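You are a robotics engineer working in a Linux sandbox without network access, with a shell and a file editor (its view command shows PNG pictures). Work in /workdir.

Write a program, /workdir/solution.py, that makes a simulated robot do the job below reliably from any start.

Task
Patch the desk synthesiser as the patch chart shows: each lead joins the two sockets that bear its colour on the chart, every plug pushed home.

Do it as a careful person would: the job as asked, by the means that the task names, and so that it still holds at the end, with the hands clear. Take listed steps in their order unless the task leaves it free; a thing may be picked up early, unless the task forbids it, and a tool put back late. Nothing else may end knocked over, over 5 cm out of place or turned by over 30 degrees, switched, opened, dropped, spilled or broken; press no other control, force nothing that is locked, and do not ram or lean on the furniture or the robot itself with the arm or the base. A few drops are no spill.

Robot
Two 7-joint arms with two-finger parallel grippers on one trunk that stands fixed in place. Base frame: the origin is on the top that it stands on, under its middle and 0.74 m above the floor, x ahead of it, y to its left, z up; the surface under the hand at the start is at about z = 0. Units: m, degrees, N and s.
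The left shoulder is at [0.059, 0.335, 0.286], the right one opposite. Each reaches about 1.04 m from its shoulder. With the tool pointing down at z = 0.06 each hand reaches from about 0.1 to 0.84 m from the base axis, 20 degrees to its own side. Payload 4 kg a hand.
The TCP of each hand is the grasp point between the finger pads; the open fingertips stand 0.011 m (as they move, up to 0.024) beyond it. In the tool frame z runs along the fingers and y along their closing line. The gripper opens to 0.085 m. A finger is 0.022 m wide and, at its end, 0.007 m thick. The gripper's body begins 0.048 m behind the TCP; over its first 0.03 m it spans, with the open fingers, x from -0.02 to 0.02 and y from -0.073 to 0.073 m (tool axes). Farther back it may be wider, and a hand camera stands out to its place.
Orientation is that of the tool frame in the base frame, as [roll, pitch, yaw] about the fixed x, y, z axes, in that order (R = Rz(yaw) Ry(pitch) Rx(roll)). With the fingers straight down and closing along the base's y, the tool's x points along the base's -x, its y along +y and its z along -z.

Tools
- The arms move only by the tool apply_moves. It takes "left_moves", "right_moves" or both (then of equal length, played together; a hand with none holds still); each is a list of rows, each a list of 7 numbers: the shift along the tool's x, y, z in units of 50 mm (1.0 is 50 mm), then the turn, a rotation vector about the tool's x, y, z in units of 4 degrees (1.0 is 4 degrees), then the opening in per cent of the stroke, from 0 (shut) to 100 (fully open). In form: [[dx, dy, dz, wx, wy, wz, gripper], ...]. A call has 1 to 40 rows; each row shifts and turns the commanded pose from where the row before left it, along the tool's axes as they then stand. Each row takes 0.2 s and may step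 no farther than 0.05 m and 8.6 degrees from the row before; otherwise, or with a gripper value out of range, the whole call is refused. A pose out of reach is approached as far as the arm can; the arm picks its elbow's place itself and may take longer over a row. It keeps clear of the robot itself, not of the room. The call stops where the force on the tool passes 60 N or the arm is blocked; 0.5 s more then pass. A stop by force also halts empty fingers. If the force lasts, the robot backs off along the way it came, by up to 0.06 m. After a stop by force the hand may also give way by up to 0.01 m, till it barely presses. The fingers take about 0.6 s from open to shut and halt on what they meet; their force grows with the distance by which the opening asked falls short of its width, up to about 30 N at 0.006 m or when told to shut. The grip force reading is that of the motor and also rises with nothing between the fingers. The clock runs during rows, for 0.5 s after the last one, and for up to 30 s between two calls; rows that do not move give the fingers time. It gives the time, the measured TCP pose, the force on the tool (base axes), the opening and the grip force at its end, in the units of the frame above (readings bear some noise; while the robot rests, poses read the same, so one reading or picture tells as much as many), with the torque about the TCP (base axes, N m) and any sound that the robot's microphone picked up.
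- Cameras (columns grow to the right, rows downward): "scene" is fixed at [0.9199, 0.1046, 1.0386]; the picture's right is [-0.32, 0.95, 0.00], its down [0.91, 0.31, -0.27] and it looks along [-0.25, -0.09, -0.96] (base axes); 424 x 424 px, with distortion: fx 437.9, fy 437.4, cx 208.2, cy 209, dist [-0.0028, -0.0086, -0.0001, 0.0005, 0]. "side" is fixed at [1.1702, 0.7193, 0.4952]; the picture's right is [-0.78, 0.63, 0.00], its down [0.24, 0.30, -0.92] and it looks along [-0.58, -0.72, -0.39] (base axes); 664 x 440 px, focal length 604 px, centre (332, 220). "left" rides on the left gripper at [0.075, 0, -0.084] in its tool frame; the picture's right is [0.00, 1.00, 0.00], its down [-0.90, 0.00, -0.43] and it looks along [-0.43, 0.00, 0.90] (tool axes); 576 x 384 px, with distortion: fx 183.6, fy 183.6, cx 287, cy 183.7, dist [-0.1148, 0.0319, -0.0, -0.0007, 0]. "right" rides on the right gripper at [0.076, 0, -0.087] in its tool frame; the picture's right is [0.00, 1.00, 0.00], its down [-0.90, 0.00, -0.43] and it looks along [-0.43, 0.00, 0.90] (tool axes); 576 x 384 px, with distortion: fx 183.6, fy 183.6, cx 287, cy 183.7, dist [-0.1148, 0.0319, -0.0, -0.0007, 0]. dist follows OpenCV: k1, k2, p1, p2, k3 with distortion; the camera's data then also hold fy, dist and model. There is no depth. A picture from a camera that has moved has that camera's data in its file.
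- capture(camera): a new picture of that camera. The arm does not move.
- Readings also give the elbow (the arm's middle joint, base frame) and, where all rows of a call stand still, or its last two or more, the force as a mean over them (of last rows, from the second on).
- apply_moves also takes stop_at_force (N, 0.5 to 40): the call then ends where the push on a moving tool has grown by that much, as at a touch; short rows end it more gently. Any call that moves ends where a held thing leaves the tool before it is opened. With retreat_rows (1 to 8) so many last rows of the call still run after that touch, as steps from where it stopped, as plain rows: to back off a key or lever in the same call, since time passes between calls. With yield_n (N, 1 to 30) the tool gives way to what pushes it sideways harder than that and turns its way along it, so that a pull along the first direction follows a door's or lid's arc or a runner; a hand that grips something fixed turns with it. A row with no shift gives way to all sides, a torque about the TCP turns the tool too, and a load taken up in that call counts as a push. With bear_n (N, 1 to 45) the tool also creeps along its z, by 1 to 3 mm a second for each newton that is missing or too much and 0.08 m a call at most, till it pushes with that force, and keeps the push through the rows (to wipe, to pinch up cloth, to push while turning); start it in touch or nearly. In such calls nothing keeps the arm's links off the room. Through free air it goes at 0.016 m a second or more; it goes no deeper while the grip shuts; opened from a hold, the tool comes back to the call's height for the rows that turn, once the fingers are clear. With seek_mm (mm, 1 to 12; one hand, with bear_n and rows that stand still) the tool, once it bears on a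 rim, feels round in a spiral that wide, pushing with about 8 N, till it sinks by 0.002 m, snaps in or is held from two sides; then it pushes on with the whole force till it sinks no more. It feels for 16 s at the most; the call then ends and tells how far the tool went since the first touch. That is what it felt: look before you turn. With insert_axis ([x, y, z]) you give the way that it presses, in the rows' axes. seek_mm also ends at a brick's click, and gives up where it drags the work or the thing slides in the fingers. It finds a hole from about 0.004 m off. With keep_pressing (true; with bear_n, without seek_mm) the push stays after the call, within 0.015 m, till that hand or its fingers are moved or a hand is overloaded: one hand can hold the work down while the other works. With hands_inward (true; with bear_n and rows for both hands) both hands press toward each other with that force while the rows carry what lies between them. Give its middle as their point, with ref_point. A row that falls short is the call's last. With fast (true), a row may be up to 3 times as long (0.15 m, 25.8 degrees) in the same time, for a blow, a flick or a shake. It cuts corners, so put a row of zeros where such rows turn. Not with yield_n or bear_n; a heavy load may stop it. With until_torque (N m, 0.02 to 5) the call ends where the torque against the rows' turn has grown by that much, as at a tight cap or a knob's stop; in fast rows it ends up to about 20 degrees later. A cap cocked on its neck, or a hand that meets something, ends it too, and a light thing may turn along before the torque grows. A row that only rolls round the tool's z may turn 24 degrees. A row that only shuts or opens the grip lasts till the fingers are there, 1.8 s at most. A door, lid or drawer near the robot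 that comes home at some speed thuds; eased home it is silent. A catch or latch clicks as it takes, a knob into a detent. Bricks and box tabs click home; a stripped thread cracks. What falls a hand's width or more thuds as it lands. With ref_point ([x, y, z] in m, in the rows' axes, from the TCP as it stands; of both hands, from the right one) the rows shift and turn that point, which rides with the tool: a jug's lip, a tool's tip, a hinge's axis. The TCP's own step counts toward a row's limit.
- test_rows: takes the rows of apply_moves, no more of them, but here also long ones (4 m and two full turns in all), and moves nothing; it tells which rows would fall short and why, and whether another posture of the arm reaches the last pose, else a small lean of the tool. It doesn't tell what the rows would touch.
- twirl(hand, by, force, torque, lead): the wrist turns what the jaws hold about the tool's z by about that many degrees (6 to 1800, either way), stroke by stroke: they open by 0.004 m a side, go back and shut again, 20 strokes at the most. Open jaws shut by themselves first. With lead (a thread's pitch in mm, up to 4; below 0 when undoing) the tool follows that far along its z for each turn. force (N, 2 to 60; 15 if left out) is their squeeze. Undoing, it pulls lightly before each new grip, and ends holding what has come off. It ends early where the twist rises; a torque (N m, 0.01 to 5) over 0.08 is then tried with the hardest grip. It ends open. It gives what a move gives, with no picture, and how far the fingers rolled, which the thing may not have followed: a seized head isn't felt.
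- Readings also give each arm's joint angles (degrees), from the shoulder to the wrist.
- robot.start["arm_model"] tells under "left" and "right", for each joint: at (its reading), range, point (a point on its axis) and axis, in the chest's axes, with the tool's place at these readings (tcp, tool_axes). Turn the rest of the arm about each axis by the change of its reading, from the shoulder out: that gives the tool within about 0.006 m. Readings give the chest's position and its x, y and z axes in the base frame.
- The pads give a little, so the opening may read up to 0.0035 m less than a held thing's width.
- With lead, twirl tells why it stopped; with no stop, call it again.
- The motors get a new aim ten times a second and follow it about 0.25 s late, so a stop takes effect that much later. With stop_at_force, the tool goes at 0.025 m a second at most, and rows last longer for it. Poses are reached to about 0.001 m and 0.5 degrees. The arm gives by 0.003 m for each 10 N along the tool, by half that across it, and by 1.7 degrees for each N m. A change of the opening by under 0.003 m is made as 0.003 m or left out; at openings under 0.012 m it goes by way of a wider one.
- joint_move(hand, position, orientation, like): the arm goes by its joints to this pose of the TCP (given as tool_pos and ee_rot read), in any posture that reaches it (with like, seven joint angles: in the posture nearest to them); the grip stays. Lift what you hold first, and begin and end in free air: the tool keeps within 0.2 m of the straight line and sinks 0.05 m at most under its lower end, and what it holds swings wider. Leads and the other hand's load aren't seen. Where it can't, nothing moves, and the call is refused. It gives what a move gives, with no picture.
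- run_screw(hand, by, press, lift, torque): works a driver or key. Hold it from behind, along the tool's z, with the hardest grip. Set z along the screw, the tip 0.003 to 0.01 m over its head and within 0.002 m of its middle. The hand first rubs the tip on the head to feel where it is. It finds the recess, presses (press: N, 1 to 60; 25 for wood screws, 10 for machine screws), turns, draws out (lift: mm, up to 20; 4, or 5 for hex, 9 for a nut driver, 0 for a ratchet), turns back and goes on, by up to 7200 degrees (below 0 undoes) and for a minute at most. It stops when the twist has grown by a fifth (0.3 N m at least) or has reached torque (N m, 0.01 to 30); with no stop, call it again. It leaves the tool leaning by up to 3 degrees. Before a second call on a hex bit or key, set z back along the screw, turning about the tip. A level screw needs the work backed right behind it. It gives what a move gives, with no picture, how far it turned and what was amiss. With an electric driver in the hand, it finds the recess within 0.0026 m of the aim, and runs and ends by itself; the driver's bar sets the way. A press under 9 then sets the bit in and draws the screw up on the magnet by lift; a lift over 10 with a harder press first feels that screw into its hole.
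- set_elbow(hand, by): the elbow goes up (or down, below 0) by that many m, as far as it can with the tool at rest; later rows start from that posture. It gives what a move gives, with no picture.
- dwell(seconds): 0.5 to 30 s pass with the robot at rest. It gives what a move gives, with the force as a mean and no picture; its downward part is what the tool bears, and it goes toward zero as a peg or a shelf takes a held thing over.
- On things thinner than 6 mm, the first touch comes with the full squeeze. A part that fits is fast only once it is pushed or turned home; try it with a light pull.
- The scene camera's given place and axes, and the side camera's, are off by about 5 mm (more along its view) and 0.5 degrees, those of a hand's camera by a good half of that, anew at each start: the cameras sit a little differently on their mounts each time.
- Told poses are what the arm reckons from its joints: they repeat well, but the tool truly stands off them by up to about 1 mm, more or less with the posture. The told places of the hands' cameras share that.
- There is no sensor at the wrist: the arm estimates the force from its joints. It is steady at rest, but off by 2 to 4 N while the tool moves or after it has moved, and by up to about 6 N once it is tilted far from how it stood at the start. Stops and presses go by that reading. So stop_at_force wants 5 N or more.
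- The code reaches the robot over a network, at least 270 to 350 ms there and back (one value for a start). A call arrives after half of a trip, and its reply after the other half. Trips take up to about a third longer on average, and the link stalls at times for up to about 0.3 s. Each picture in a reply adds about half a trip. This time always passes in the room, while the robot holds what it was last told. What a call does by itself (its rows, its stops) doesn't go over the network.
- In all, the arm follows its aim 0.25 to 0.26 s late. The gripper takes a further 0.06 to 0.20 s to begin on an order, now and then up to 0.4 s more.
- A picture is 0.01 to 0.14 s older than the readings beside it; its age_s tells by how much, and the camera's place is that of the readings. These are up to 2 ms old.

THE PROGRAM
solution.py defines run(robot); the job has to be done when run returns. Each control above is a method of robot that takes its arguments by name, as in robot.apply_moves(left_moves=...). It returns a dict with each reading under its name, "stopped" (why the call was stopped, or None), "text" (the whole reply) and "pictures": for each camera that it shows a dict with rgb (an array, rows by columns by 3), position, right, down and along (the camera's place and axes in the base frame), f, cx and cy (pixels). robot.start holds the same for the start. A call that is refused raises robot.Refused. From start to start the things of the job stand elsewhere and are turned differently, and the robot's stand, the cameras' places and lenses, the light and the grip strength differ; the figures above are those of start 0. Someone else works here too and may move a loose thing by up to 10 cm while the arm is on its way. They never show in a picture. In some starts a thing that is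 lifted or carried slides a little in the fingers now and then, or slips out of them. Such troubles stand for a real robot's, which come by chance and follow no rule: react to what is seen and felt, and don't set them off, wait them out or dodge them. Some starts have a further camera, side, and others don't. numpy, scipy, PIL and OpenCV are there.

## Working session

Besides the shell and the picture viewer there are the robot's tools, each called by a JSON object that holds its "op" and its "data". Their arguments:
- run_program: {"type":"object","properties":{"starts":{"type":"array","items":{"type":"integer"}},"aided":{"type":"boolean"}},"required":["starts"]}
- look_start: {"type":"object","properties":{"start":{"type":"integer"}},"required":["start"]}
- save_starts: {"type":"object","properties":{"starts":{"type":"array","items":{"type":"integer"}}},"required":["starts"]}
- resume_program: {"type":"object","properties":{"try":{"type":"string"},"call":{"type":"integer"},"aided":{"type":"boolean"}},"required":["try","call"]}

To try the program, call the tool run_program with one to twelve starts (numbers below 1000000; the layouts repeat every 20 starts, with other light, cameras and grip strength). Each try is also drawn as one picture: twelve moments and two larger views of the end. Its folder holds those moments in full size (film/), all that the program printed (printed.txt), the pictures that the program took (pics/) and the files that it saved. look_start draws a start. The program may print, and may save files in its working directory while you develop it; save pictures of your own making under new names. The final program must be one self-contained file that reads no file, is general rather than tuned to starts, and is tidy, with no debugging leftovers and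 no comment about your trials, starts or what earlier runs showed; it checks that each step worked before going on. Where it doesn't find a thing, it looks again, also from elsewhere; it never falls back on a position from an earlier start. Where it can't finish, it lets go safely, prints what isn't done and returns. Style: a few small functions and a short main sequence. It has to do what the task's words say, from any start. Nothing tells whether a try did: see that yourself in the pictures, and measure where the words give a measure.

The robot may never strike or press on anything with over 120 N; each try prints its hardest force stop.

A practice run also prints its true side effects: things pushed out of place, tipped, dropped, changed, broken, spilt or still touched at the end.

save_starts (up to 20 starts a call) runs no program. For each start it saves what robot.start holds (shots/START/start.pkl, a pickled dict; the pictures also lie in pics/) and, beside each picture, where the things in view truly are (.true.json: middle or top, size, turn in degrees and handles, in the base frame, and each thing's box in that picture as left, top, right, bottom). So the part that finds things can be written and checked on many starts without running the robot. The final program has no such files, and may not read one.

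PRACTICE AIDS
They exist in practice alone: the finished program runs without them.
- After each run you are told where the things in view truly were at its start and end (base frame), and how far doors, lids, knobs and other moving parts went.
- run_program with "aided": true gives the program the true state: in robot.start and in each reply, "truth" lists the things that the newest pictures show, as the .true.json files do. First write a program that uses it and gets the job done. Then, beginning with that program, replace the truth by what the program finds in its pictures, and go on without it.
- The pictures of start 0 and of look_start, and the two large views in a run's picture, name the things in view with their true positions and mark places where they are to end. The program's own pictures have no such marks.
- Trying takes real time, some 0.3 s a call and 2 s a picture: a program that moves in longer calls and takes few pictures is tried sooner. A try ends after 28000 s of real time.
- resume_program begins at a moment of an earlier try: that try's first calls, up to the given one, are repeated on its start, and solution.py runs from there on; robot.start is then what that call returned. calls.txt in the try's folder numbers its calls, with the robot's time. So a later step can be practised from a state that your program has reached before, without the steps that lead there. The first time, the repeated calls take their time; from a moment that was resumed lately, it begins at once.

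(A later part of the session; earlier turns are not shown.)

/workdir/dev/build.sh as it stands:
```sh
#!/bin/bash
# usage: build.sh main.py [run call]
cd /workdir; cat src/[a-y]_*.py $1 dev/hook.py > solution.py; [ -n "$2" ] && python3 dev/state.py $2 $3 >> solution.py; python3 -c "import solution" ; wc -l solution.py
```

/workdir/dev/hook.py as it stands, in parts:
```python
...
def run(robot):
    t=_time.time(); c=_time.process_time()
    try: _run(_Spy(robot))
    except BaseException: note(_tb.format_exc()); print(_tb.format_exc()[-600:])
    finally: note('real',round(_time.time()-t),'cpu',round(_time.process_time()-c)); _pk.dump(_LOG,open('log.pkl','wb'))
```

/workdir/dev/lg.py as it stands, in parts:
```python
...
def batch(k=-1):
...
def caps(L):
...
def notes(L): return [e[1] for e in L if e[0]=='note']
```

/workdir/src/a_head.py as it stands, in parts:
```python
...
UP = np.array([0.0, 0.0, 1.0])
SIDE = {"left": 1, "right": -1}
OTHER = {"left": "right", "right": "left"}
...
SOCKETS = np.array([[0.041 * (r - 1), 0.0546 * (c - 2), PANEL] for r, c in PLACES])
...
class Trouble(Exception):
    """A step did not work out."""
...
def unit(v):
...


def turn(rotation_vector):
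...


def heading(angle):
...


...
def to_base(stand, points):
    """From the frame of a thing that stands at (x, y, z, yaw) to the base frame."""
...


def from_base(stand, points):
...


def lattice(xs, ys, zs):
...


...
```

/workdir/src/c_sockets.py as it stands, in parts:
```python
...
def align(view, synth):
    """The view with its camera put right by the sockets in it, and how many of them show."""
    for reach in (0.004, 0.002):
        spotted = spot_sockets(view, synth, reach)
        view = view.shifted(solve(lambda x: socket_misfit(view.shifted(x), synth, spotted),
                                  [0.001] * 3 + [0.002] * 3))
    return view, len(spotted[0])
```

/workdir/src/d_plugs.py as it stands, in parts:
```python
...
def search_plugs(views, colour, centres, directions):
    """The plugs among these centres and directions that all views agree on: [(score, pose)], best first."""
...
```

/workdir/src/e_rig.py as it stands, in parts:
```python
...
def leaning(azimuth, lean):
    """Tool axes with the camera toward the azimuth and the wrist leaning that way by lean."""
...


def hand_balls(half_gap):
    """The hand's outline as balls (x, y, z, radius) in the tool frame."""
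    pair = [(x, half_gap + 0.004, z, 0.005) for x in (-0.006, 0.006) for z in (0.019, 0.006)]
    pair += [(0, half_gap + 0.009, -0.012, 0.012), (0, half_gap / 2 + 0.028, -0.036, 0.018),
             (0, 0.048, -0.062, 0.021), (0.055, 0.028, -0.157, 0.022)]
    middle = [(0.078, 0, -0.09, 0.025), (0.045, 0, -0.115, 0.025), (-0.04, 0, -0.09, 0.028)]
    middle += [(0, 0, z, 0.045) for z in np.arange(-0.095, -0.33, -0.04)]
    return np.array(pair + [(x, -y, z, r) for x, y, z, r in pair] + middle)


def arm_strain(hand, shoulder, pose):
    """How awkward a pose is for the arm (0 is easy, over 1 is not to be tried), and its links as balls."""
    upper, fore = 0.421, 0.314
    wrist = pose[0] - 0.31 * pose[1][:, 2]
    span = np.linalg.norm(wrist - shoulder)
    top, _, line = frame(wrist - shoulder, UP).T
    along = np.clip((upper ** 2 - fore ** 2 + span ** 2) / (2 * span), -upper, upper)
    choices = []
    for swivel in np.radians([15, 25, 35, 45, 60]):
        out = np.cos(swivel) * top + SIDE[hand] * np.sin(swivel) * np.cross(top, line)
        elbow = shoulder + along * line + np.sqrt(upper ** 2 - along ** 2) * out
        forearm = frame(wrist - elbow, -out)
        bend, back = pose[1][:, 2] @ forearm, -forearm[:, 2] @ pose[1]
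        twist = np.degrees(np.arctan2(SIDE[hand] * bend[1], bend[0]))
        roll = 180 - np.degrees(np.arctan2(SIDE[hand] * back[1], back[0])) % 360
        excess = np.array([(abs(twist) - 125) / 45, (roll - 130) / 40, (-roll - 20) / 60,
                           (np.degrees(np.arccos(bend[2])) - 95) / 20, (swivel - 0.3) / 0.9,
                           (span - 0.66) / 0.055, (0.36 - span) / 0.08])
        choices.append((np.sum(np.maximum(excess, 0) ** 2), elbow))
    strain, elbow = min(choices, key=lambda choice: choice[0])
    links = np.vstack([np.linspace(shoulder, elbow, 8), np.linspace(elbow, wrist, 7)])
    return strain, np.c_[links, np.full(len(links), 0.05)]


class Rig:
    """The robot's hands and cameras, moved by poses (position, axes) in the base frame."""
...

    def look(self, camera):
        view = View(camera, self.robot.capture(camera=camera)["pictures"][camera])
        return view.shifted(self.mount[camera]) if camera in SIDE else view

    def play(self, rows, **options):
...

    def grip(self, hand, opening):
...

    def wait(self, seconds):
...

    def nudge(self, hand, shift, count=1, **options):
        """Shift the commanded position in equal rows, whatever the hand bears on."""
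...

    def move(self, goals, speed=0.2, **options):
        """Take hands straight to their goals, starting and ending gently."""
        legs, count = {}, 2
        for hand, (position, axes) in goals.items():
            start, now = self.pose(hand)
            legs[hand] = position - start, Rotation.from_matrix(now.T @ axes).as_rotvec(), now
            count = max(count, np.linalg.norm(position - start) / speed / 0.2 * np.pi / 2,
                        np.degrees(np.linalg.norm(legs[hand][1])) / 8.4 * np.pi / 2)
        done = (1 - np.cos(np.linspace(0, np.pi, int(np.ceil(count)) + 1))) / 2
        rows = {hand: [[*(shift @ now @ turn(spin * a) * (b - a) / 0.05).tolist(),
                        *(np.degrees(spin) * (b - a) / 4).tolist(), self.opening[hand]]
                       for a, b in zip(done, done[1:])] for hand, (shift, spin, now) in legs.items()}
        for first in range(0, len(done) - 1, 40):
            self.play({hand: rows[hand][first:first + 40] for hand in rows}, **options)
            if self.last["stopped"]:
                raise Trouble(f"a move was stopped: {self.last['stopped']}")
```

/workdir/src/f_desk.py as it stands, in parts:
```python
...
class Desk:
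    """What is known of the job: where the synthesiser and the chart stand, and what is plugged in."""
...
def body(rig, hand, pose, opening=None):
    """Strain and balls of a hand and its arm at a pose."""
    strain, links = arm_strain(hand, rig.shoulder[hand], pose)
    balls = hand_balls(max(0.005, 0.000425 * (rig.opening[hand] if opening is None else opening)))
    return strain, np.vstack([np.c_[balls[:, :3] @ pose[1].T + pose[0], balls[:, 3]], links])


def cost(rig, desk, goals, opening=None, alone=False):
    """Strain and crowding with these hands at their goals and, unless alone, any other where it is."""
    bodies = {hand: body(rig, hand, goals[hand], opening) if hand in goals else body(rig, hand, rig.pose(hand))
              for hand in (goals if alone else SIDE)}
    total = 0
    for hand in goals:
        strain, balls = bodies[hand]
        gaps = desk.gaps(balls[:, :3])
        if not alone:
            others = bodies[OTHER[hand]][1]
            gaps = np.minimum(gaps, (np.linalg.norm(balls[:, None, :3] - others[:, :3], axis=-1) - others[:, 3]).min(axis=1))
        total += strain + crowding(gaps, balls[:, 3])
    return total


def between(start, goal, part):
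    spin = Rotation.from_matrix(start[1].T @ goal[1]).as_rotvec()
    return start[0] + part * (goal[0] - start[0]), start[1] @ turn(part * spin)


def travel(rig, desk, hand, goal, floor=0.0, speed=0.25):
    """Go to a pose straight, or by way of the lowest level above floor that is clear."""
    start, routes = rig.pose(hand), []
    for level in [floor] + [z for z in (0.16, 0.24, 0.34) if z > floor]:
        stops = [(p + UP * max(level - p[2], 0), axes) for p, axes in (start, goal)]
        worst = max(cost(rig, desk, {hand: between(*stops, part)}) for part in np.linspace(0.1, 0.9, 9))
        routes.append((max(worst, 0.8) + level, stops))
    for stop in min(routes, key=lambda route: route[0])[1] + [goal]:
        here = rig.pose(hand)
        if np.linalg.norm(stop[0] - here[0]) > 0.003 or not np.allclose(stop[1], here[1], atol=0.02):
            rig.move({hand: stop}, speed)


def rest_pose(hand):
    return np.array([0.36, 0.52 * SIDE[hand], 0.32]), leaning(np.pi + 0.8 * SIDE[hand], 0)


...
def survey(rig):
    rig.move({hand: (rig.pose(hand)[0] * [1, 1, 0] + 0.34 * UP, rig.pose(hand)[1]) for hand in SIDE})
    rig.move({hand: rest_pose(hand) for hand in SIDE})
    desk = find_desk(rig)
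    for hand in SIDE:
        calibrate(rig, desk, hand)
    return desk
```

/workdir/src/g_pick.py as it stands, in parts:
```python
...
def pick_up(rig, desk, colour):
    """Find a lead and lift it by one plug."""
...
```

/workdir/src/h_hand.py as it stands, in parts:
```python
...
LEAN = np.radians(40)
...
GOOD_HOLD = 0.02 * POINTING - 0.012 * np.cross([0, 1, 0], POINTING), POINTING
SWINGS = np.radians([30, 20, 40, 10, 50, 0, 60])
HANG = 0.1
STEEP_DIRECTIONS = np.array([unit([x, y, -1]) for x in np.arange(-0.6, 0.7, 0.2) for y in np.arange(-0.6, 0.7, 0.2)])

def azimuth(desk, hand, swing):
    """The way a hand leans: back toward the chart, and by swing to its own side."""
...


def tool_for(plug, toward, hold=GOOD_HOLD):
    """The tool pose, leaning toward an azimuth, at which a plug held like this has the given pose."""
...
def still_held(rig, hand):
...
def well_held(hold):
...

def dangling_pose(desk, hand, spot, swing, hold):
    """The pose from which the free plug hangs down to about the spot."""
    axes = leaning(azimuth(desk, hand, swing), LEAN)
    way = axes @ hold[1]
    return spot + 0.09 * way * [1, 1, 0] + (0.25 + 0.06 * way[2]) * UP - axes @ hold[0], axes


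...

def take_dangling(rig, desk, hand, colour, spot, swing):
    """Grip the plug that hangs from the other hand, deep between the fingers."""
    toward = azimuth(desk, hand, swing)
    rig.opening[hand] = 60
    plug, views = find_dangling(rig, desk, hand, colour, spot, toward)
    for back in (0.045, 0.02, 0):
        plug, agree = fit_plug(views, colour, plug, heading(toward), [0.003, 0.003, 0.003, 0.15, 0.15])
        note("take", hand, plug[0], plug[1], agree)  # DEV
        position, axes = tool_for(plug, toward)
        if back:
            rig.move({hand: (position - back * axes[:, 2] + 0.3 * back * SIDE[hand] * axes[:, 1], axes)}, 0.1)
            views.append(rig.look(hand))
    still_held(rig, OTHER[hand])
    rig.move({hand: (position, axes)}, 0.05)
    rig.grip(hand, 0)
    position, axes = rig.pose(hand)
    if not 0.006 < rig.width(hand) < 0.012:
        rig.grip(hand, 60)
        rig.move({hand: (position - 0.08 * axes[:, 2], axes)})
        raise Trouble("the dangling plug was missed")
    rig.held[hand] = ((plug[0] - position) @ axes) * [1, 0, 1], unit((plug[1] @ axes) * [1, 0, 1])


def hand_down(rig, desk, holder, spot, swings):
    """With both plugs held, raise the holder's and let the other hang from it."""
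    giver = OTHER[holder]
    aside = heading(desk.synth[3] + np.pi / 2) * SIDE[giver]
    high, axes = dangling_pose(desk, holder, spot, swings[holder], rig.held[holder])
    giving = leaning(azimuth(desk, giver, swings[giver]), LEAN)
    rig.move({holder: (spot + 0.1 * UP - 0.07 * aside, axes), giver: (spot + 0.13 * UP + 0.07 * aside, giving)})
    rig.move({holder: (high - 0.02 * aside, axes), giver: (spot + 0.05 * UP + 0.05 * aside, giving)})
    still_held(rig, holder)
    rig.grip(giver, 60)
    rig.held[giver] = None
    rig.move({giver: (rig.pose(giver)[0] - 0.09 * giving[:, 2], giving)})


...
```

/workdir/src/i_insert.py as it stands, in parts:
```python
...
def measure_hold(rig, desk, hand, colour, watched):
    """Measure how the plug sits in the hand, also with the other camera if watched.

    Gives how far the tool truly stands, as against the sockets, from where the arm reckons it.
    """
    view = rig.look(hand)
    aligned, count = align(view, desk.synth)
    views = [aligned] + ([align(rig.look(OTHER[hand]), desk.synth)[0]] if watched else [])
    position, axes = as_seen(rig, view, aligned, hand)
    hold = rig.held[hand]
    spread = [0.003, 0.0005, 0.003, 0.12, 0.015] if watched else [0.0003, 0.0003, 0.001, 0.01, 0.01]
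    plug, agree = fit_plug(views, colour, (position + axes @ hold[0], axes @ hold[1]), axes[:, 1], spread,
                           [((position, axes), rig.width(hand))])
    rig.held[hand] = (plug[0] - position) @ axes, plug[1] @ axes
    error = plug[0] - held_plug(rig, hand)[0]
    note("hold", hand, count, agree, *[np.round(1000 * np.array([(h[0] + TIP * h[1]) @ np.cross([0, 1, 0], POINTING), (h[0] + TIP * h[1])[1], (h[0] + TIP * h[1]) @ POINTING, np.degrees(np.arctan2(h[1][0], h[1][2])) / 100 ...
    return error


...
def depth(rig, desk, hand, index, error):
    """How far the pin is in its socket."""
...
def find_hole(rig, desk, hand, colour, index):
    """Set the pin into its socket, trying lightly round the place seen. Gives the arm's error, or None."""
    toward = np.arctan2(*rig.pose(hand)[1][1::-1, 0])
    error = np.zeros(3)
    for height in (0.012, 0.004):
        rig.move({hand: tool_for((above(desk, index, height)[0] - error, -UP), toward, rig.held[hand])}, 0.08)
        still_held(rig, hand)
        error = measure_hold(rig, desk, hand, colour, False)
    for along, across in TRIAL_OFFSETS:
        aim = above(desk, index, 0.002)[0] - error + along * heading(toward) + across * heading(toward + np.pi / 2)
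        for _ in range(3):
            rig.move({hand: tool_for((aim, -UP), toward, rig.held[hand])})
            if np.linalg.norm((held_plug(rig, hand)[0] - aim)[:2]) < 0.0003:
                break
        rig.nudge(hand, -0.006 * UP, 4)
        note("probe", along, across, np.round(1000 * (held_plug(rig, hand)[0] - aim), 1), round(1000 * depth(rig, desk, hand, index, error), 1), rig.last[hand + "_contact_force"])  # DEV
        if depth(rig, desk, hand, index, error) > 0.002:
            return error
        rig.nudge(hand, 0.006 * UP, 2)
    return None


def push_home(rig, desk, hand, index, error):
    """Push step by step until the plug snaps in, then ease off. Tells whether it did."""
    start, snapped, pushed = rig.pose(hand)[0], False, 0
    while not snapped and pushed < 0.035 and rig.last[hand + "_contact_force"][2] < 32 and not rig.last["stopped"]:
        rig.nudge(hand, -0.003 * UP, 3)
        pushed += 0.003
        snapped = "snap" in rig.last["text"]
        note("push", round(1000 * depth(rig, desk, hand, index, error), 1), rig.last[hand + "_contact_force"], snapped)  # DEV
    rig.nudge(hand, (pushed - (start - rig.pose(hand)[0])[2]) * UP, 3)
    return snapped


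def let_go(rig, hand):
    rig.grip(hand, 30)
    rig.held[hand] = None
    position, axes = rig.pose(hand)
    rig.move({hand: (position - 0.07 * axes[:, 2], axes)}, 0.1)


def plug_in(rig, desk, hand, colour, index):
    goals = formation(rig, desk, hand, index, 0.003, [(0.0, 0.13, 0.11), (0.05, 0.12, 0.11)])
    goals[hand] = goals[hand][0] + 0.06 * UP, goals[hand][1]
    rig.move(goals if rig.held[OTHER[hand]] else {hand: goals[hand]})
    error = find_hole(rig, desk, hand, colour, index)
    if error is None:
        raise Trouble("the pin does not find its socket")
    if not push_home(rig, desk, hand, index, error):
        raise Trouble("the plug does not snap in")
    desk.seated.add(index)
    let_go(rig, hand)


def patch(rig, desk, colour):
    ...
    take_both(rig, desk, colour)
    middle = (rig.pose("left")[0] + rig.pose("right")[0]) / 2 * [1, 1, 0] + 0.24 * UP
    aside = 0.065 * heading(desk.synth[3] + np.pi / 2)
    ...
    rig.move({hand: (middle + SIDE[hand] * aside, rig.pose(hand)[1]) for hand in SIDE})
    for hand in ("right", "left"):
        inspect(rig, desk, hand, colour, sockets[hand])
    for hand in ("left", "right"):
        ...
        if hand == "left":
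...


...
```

View /workdir/view/a.png

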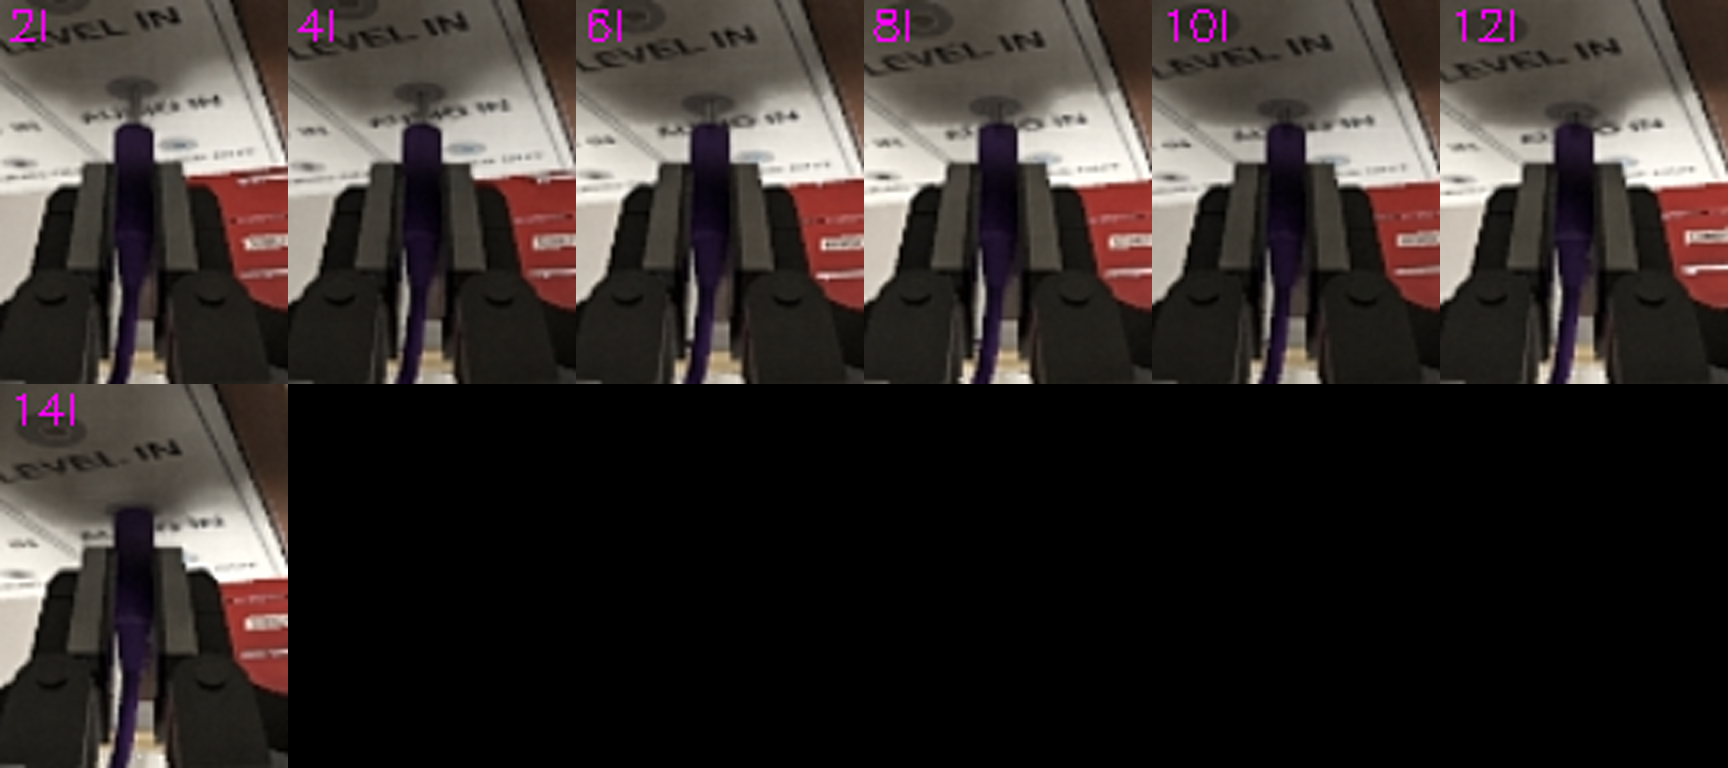

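```bash
cd /workdir; python3 - <<'E'
import re
s=open('src/e_rig.py').read()
s=s.replace('''def hand_balls''','''def tilt_and_roll(hand, axes):
    """Tool axes as a tilt from straight down and the camera's azimuth, counted the way the wrist can turn."""
    tilt = Rotation.align_vectors([axes[:, 2]], [-UP])[0].as_rotvec()
    x, y, _ = axes[:, 0] @ turn(tilt)
    return np.r_[tilt, SIDE[hand] * ((SIDE[hand] * np.arctan2(y, x) - 1.4) % (2 * np.pi) + 1.4)]


def between(hand, start, goal, parts):
    """Poses at these parts of the way from one pose to another."""
    first, last = tilt_and_roll(hand, start[1]), tilt_and_roll(hand, goal[1])
    angles = first + np.outer(parts, last - first)
    return [(start[0] + part * (goal[0] - start[0]), turn(angle[:3]) @ leaning(angle[3], 0))
            for part, angle in zip(parts, angles)]


def hand_balls''')
s=s.replace("(span - 0.66) / 0.055, (0.36 - span) / 0.08])","(span - 0.66) / 0.055, (0.36 - span) / 0.08,\n                           (0.1 - (elbow - shoulder) @ unit(line * [1, 1, 0])) / 0.1])")
a=s.index('        legs, count = {}, 2')
s=s[:a]+'''        count = 2
        for hand, (position, axes) in goals.items():
            change = tilt_and_roll(hand, axes) - tilt_and_roll(hand, self.pose(hand)[1])
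            angle = np.degrees(np.linalg.norm(change[:3]) + abs(change[3]))
            count = max(count, np.linalg.norm(position - self.pose(hand)[0]) / min(speed, 0.245) / 0.2, angle / 8.4)
        parts = (1 - np.cos(np.linspace(0, np.pi, int(np.ceil(count * np.pi / 2)) + 1))) / 2
        rows = {}
        for hand, goal in goals.items():
            poses = between(hand, self.pose(hand), goal, parts)
            rows[hand] = [[*((b[0] - a[0]) @ a[1] / 0.05).tolist(),
                           *(Rotation.from_matrix(a[1].T @ b[1]).as_rotvec(degrees=True) / 4).tolist(),
                           self.opening[hand]] for a, b in zip(poses, poses[1:])]
        for first in range(0, len(parts) - 1, 40):
            self.play({hand: rows[hand][first:first + 40] for hand in rows})
            if self.last["stopped"]:
                raise Trouble(f"a move was stopped: {self.last['stopped']}")
        if any(np.linalg.norm(self.pose(hand)[0] - goals[hand][0]) > 0.012 for hand in goals):
            raise Trouble("a hand did not get where it was sent")


'''
s=s.replace('def move(self, goals, speed=0.2, **options)','def move(self, goals, speed=0.2)')
open('src/e_rig.py','w').write(s)

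s=open('src/f_desk.py').read()
a=s.index('def between');b=s.index('def travel')
s=s[:a]+s[b:]
s=s.replace("worst = max(cost(rig, desk, {hand: between(*stops, part)}) for part in np.linspace(0.1, 0.9, 9))","worst = max(cost(rig, desk, {hand: pose}) for pose in between(hand, *stops, np.linspace(0.1, 0.9, 9)))")
s=s.replace("> 0.003 or not np.allclose(stop[1], here[1], atol=0.02)","> 0.006 or not np.allclose(stop[1], here[1], atol=0.03)")
s=s.replace("np.array([0.36, 0.52 * SIDE[hand], 0.32]), leaning(np.pi + 0.8 * SIDE[hand], 0)","np.array([0.48, 0.5 * SIDE[hand], 0.3]), leaning(np.pi + 1.5 * SIDE[hand], 0)")
s=s.replace("- others[:, 3]).min(axis=1))","- others[:, 3]).min(axis=1) - 0.015)")
s=s.replace("0.34 * UP, rig.pose","0.32 * UP, rig.pose")
open('src/f_desk.py','w').write(s)

s=open('src/c_sockets.py').read()
s=s.replace("for reach in (0.004, 0.002):","for reach in (0.008, 0.002):").replace("[0.001] * 3 + [0.002] * 3","[0.002] * 3 + [0.003] * 3")
open('src/c_sockets.py','w').write(s)

s=open('src/h_hand.py').read()
a=s.index('def dangling_pose');b=s.index('def take_dangling')
s=s[:a]+'''def hanging_pose(spot, axes, hold):
    """The pose with these axes from which the free plug hangs down to about the spot."""
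    way = axes @ hold[1]
    return spot + 0.09 * way * [1, 1, 0] + (0.26 + 0.06 * way[2]) * UP - axes @ hold[0], axes


def viewing_poses(hand, spot, toward):
    """Poses from which a hand looks down on the spot, so that the table is behind the plug."""
    aside = heading(toward - SIDE[hand] * np.pi / 2)
    return [(spot + 0.08 * heading(toward) + shift * aside + 0.09 * UP, leaning(toward, 0.5))
            for shift in (0.09, -0.03, 0.04)]


def plan_handover(rig, desk, holder):
    """Where on its own side the holder is to dangle the free plug: (spot, holder's pose, taker's azimuth)."""
    taker, plans = OTHER[holder], []
    for x, y, z, swing in itertools.product((-0.06, -0.02, 0.02, 0.06), (0.22, 0.26, 0.3), (0.08, 0.14), SWINGS[:5]):
        spot, toward = to_base(desk.synth, [x, SIDE[holder] * y, z]), azimuth(desk, taker, swing)
        poses = [tool_for((spot, -UP), toward), viewing_poses(taker, spot, toward)[1]]
        effort = 4 * (x + z) + abs(swing - 0.6) + sum(cost(rig, desk, {taker: pose}, 60, True) for pose in poses)
        for lean in (-0.4, 0):
            high = hanging_pose(spot, leaning(toward + SIDE[holder] * 1.9, lean), rig.held[holder])
            plans.append((effort + cost(rig, desk, {holder: high}, alone=True), spot, high, toward))
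    best = min(plans, key=lambda plan: plan[0])
    note("plan", holder, best[0], from_base(desk.synth, best[1]), best[2][0], np.degrees(best[3] - desk.synth[3]))  # DEV
    return best[1:]


def find_dangling(rig, desk, hand, colour, spot, toward):
    """Look at the dangling plug from two sides. Gives its pose and the views."""
    views, span = [], np.arange(-0.09, 0.09, 0.003)
    for pose in viewing_poses(hand, spot, toward):
        travel(rig, desk, hand, pose)
        rig.wait(1.0)
        views.append(rig.look(hand))
        found = len(views) > 1 and search_plugs(views[-2:], colour, spot + lattice(span, span, span[10:]), STEEP_DIRECTIONS)
        if found: note("dangling", found[0][0], found[0][1][0] - spot)  # DEV
        if found and found[0][0] > 0.5:
            return found[0][1], views[-2:]
        still_held(rig, OTHER[hand])
    raise Trouble("the dangling plug can't be seen")


'''+s[b:]
s=s.replace('''def take_dangling(rig, desk, hand, colour, spot, swing):''','''def take_dangling(rig, desk, hand, colour, spot, toward):''').replace("    toward = azimuth(desk, hand, swing)\n    rig.opening","    rig.opening")
s=s.replace("HANG = 0.1\n","")
a=s.index('def hand_down')
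s=s[:a]+'''def carry(rig, desk, middle):
    """With both plugs held, bring the hands side by side and then, well above the panel, to a place."""
    aside = 0.07 * heading(desk.synth[3] + np.pi / 2)
    here = (rig.pose("left")[0] + rig.pose("right")[0]) / 2
    for place in (here, middle):
        across = from_base(desk.synth, place)[1]
        rig.move({hand: (place * [1, 1, 0] + 0.23 * UP + SIDE[hand] * aside,
                         leaning(azimuth(desk, hand, np.clip(0.4 - 2 * SIDE[hand] * across, -0.2, 0.6)), 0.55))
                  for hand in SIDE}, 0.15)


def set_free(rig, desk, giver, spot, toward):
    """With both plugs held, let the giver's hang down from the other hand."""
    holder = OTHER[giver]
    carry(rig, desk, spot)
    aside = heading(desk.synth[3] + np.pi / 2) * SIDE[giver]
    low = leaning(toward, LEAN)
    rig.move({holder: (spot + 0.21 * UP - 0.06 * aside, leaning(azimuth(desk, holder, -0.6), 0.2)),
              giver: (spot + 0.07 * UP + 0.03 * aside, low)}, 0.15)
    still_held(rig, holder)
    rig.grip(giver, 60)
    rig.held[giver] = None
    rig.move({giver: (rig.pose(giver)[0] - 0.1 * low[:, 2] + 0.05 * aside, low)})


def hand_over(rig, desk, holder, colour):
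    """Let the free plug dangle from the holder and take it with the other hand."""
    taker = OTHER[holder]
    spot, high, toward = plan_handover(rig, desk, holder)
    if rig.held[taker] is not None:
        set_free(rig, desk, taker, spot, toward)
    travel(rig, desk, holder, high, floor=high[0][2] - 0.04, speed=0.15)
    still_held(rig, holder)
    take_dangling(rig, desk, taker, colour, spot, toward)
    aside = heading(desk.synth[3] + np.pi / 2) * SIDE[holder]
    rig.move({holder: (rig.pose(taker)[0] + 0.15 * UP + 0.08 * aside + 0.03 * heading(desk.synth[3]),
                       leaning(azimuth(desk, holder, -0.8), 0))}, 0.15)


def take_both(rig, desk, colour):
    """Go on until each hand holds one of the lead's plugs well."""
    if not any(rig.held.values()):
        pick_up(rig, desk, colour)
    for _ in SIDE:
        if not all(well_held(hold) for hold in rig.held.values()):
            hand_over(rig, desk, max(SIDE, key=lambda h: (well_held(rig.held[h]), rig.held[h] is not None)), colour)


'''
open('src/h_hand.py','w').write(s)

s=open('src/i_insert.py').read()
a=s.index('    middle = (rig.pose("left")');b=s.index('    for hand in ("right", "left"):\n        inspect')
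s=s[:a]+'    carry(rig, desk, to_base(desk.synth, [0.02, np.mean(SOCKETS[desk.patches[colour], 1]), 0]))\n'+s[b:]
a=s.index('def push_home');b=s.index('def let_go')
s=s[:a]+'''def push_home(rig, desk, hand, index, error, unloaded):
    """Push step by step, giving way sideways, until the plug snaps in; then ease off. Tells whether it did."""
    start, snapped, sent = rig.pose(hand)[0], False, np.zeros(3)
    for _ in range(14):
        load = rig.force(hand) - unloaded
        if snapped or load[2] > 32:
            break
        step = 0.0003 * load * [1, 1, 0] - 0.003 * UP
        rig.nudge(hand, step, 3)
        sent += step
        snapped = "snap" in rig.last["text"]
        note("push", round(1000 * depth(rig, desk, hand, index, error), 1), np.round(rig.force(hand) - unloaded), snapped)  # DEV
    rig.nudge(hand, rig.pose(hand)[0] - start - sent, 3)
    return snapped


'''+s[b:]
s=s.replace('''        rig.nudge(hand, -0.006 * UP, 4)''','''        unloaded = rig.force(hand)
        rig.nudge(hand, -0.006 * UP, 4)''').replace("            return error\n        rig.nudge","            return error, unloaded\n        rig.nudge").replace("rig.last[hand + \"_contact_force\"])  # DEV","np.round(rig.force(hand) - unloaded), np.round(unloaded))  # DEV")
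s=s.replace('''    error = find_hole(rig, desk, hand, colour, index)
    if error is None:
        raise Trouble("the pin does not find its socket")
    if not push_home(rig, desk, hand, index, error):''','''    if not push_home(rig, desk, hand, index, *find_hole(rig, desk, hand, colour, index)):''').replace('''    return None


def push_home''','''    raise Trouble("the pin does not find its socket")


def push_home''')
open('src/i_insert.py','w').write(s)
s=open('src/e_rig.py').read()
s=s.replace('''    def look(self''','''    def force(self, hand):
        return np.array(self.last[hand + "_contact_force"])

    def look(self''')
open('src/e_rig.py','w').write(s)
E
sed -i 's/print(_tb.format_exc()\[-600:\])/print(_tb.format_exc()[-80:])/' dev/hook.py
dev/build.sh dev/m2.py
cat > dev/t10.py <<'E'
from lg import *
import time
def note(*a): print(*a)
for d in batch('011'):
    L=load(d);C=caps(L)
    if C[-1]['synth'] is None: continue
    class R: start=L[0][1]
    rig=Rig(R);desk=Desk(C[-1]['synth'],np.array(eval([n for n in notes(L) if n.startswith('chart')][0][6:])))
    for h in SIDE:
        rig.held[h]=GOOD_HOLD;t=time.time();plan_handover(rig,desk,h)
print(time.time()-t)
E
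python3 dev/t10.py
```

```text
1090 solution.py
0.32260560989379883
```

```bash
cd /workdir; ls src dev runs | head -100; wc -l src/*.py; cat src/a_head.py src/b_survey.py
```

```text
dev:
base.py
build.sh
c.py
geo.py
hook.py
ins.py
kin.py
lg.py
m1.py
m2.py
m3.py
meas.py
mont.py
n.py
p.py
show.py
st.py
state.py
t1.py
t10.py
t2.py
t3.py
t4.py
t5.py
t6.py
t7.py
t8.py
t9.py
v0.py
v1.py

runs:
002_start0
003_start0
004_start0
005_start0
006_start0
007_start0
008_start0
009_start0
010_start10
010_start11
010_start2
010_start3
010_start4
010_start5
010_start7
010_start9
011_start0
011_start1
011_start12
011_start15
011_start16
011_start17
011_start19
011_start2
011_start6
011_start8
012_start0
012_start3
012_start4
013_start3

src:
a_head.py
b_survey.py
c_sockets.py
d_plugs.py
e_rig.py
f_desk.py
g_pick.py
h_hand.py
i_insert.py
  116 src/a_head.py
   82 src/b_survey.py
   58 src/c_sockets.py
  128 src/d_plugs.py
  120 src/e_rig.py
  139 src/f_desk.py
  103 src/g_pick.py
  155 src/h_hand.py
  145 src/i_insert.py
 1046 total
"""Patch the desk synthesiser as its patch chart shows.

Each lead is lifted by one plug so that the other dangles. The hands take the
dangling plugs in turn, tip down, and then push them home one after the other.
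Lengths are in metres. A plug's pose is (centre, unit vector toward its tip).
"""
import copy
import itertools

import cv2
import numpy as np
from scipy.optimize import least_squares, minimize
from scipy.spatial.transform import Rotation

UP = np.array([0.0, 0.0, 1.0])
SIDE = {"left": 1, "right": -1}
OTHER = {"left": "right", "right": "left"}
HUES = {"red": 0, "orange": 25, "yellow": 49, "green": 129, "blue": 222, "purple": 275}

# The synthesiser's own frame: x toward its front, origin under the middle socket.
PANEL = 0.052
PLACES = [(row, column) for row in range(3) for column in range(5)]
SOCKETS = np.array([[0.041 * (r - 1), 0.0546 * (c - 2), PANEL] for r, c in PLACES])
KNOBS = np.array([[-0.078, 0.0546 * (c - 2), PANEL + 0.008] for c in range(5)])
CHART_SLANT = np.radians(60)


class Trouble(Exception):
    """A step did not work out."""


# ---------------------------------------------------------------- geometry

def unit(v):
    return np.asarray(v, float) / np.linalg.norm(v)


def turn(rotation_vector):
    return Rotation.from_rotvec(rotation_vector).as_matrix()


def heading(angle):
    return np.array([np.cos(angle), np.sin(angle), 0.0])


def frame(z, x):
    """Axes, as columns, with z as given and x as near to the given one as can be."""
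    z = unit(z)
    x = unit(x - z * np.dot(x, z))
    return np.stack([x, np.cross(z, x), z], axis=1)


def to_base(stand, points):
    """From the frame of a thing that stands at (x, y, z, yaw) to the base frame."""
    return np.asarray(points) @ turn(UP * stand[3]).T + stand[:3]


def from_base(stand, points):
    return (np.asarray(points) - stand[:3]) @ turn(UP * stand[3])


def lattice(xs, ys, zs):
    return np.stack(np.meshgrid(xs, ys, zs, indexing="ij"), axis=-1).reshape(-1, 3)


# ---------------------------------------------------------------- pictures

class View:
    """A white-balanced picture with the place and lens of its camera."""

    def __init__(self, camera, picture):
        self.camera = camera
        self.place = np.array(picture["position"], float)
        self.axes = frame(picture["along"], np.array(picture["right"], float))
        self.focal = np.array([picture["f"], picture.get("fy") or picture["f"]])
        self.centre = np.array([picture["cx"], picture["cy"]])
        self.dist = np.zeros(5) if picture.get("dist") is None else picture["dist"]
        rgb = picture["rgb"].astype(np.float32)
        top, low = rgb.max(axis=2), rgb.min(axis=2)
        pale = (top - low < 0.3 * top) & (top < 250)
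        white = np.median(rgb[pale & (low >= np.percentile(low[pale], 60))], axis=0)
        self.rgb = rgb / white

    def shifted(self, error):
        """The same picture from a camera shifted and turned along its own axes."""
        view = copy.copy(self)
        view.place = self.place + self.axes @ error[:3]
        view.axes = self.axes @ turn(error[3:6])
        return view

    def project(self, points):
        local = (points - self.place) @ self.axes
        depth = np.maximum(local[..., 2], 1e-3)
        x, y = local[..., 0] / depth, local[..., 1] / depth
        k1, k2, p1, p2, k3 = self.dist
        r2 = np.minimum(x * x + y * y, 5.0)
        gain = 1 + r2 * (k1 + r2 * (k2 + r2 * k3))
        bent = np.stack([x * gain + 2 * p1 * x * y + p2 * (r2 + 2 * x * x),
                         y * gain + 2 * p2 * x * y + p1 * (r2 + 2 * y * y)], axis=-1)
        return np.where((r2 < 5.0)[..., None], bent * self.focal + self.centre, -1e3)

    def sample(self, image, points, outside=np.nan):
        """The image's values where these points are seen."""
        pixels = self.project(points).astype(np.float32).reshape(-1, 2)
        count = len(pixels)
        pixels = np.resize(pixels, (count // 512 + 1, 512, 2))
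        values = cv2.remap(image, pixels, None, cv2.INTER_LINEAR, borderValue=(outside,) * 4)
        return values.reshape(-1, *image.shape[2:])[:count].reshape(points.shape[:-1] + image.shape[2:])


def hue_gap(rgb, colour):
    """Degrees of hue between each pixel and a lead's colour."""
    hue = cv2.cvtColor(rgb, cv2.COLOR_RGB2HSV)[..., 0]
    return np.abs((hue - HUES[colour] + 180) % 360 - 180)


# ---------------------------------------------------------------- synthesiser and chart

def pattern(dark, light):
    """Points of a thing with weights for correlating them with a picture's brightness."""
    dark, light = np.vstack(dark), np.vstack(light)
    weights = np.r_[np.zeros(len(dark)), np.ones(len(light))]
    return np.vstack([dark, light]), unit(weights - weights.mean())


def on_chart(points):
    """From (way up the slope, way across) to the frame at the chart's lower edge."""
    up, across = np.asarray(points).T[:2]
    return np.stack([-up * np.cos(CHART_SLANT), across, up * np.sin(CHART_SLANT)], axis=-1)


COLUMNS, GAPS, ALONG = np.arange(-2, 3), np.arange(-1.5, 2), np.linspace(-0.07, 0.06, 6)
DISCS = np.array([[0.166 - 0.0582 * r, 0.0778 * (c - 2), 0] for r, c in PLACES])
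SYNTH_PATTERN = pattern(
    [KNOBS, KNOBS, lattice([-0.107], np.linspace(-0.13, 0.13, 10), [PANEL]),
     lattice(ALONG, [-0.145, 0.145], [PANEL])],
    [lattice([-0.078, -0.041, 0, 0.041], GAPS * 0.0546, [PANEL]),
     lattice(ALONG, [-0.130, 0.130], [PANEL]), lattice([0.064], COLUMNS * 0.0546, [PANEL])])
CHART_PATTERN = pattern(
    [on_chart(DISCS), on_chart(lattice([0.216, 0.216, 0.258], COLUMNS * 0.0778, [0]))],
    [on_chart(lattice([0.02, 0.078, 0.192, 0.236], COLUMNS * 0.0778, [0])),
     on_chart(lattice([0.05, 0.216], GAPS * 0.0778, [0])),
     on_chart(lattice([0.05, 0.108, 0.166, 0.216], [-0.185, 0.185], [0]))])


def brightness(view, blur):
    return cv2.GaussianBlur(np.minimum(view.rgb.min(axis=2), 0.9), (0, 0), blur)


def settle_thing(view, thing, stand):
    """The nearby stand at which a pattern fits the picture best. Gives (likeness up to 1, stand)."""
    points, weights = thing
    image = brightness(view, 1.0)
    scale = np.array([[0.004, 0, 0, 0], [0, 0.004, 0, 0], [0, 0, 0, 0.02]])

    def unlikeness(change):
        values = view.sample(image, to_base(stand + change @ scale, points), 0.6)
        return -weights @ values / (np.linalg.norm(values - values.mean()) + 0.1)
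    first = min(lattice(*[np.arange(-3, 4)] * 2, [-1, 0, 1]), key=unlikeness)
    best = minimize(unlikeness, first, method="Nelder-Mead",
                    options={"initial_simplex": first + np.eye(4, 3, -1) / 2, "xatol": 0.05})
    return -best.fun, stand + best.x @ scale


def find_thing(view, thing):
    """Search the table for a pattern. Gives (likeness, stand)."""
    points, weights = thing
    step, margin, image = 0.005, 56, brightness(view, 1.0)
    xs, ys = np.arange(0.1, 0.9, step), np.arange(-0.55, 0.55, step)
    wide = [np.arange(-margin, len(a) + margin) * step + a[0] for a in (xs, ys)]
    maps = {z: view.sample(image, lattice(*wide, [z]), 0.6).reshape(len(wide[0]), -1)
            for z in set(points[:, 2])}
    found = []
    for yaw in np.radians(np.arange(-99, 100, 3)):
        shifts = np.rint(points @ turn(UP * yaw).T / step).astype(int) + margin
        values = np.stack([maps[z][i:i + len(xs), j:j + len(ys)]
                           for (i, j, _), z in zip(shifts, points[:, 2])])
        score = np.tensordot(weights, values, 1) / (values.std(axis=0) * np.sqrt(len(points)) + 0.1)
        i, j = np.unravel_index(score.argmax(), score.shape)
        found.append((score[i, j], xs[i], ys[j], yaw))
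    _, x, y, yaw = max(found)
    return settle_thing(view, thing, np.array([x, y, 0, yaw]))


def read_chart(view, chart):
    """The two sockets of each colour, or None unless the whole chart reads cleanly."""
    spots = lattice([-0.005, 0, 0.005], [-0.005, 0, 0.005], [0])
    rgb = np.stack([view.sample(view.rgb, to_base(chart, on_chart(disc + spots))) for disc in DISCS])
    if np.isnan(rgb).any():
        return None
    rgb = np.median(rgb, axis=1)
    gaps = {colour: hue_gap(rgb[None], colour)[0] for colour in HUES}
    patches = {}
    for k in np.flatnonzero(np.ptp(rgb, axis=1) > 0.35 * rgb.max(axis=1)):
        patches.setdefault(min(HUES, key=lambda colour: gaps[colour][k]), []).append(int(k))
    return patches if patches and all(len(pair) == 2 for pair in patches.values()) else None
```

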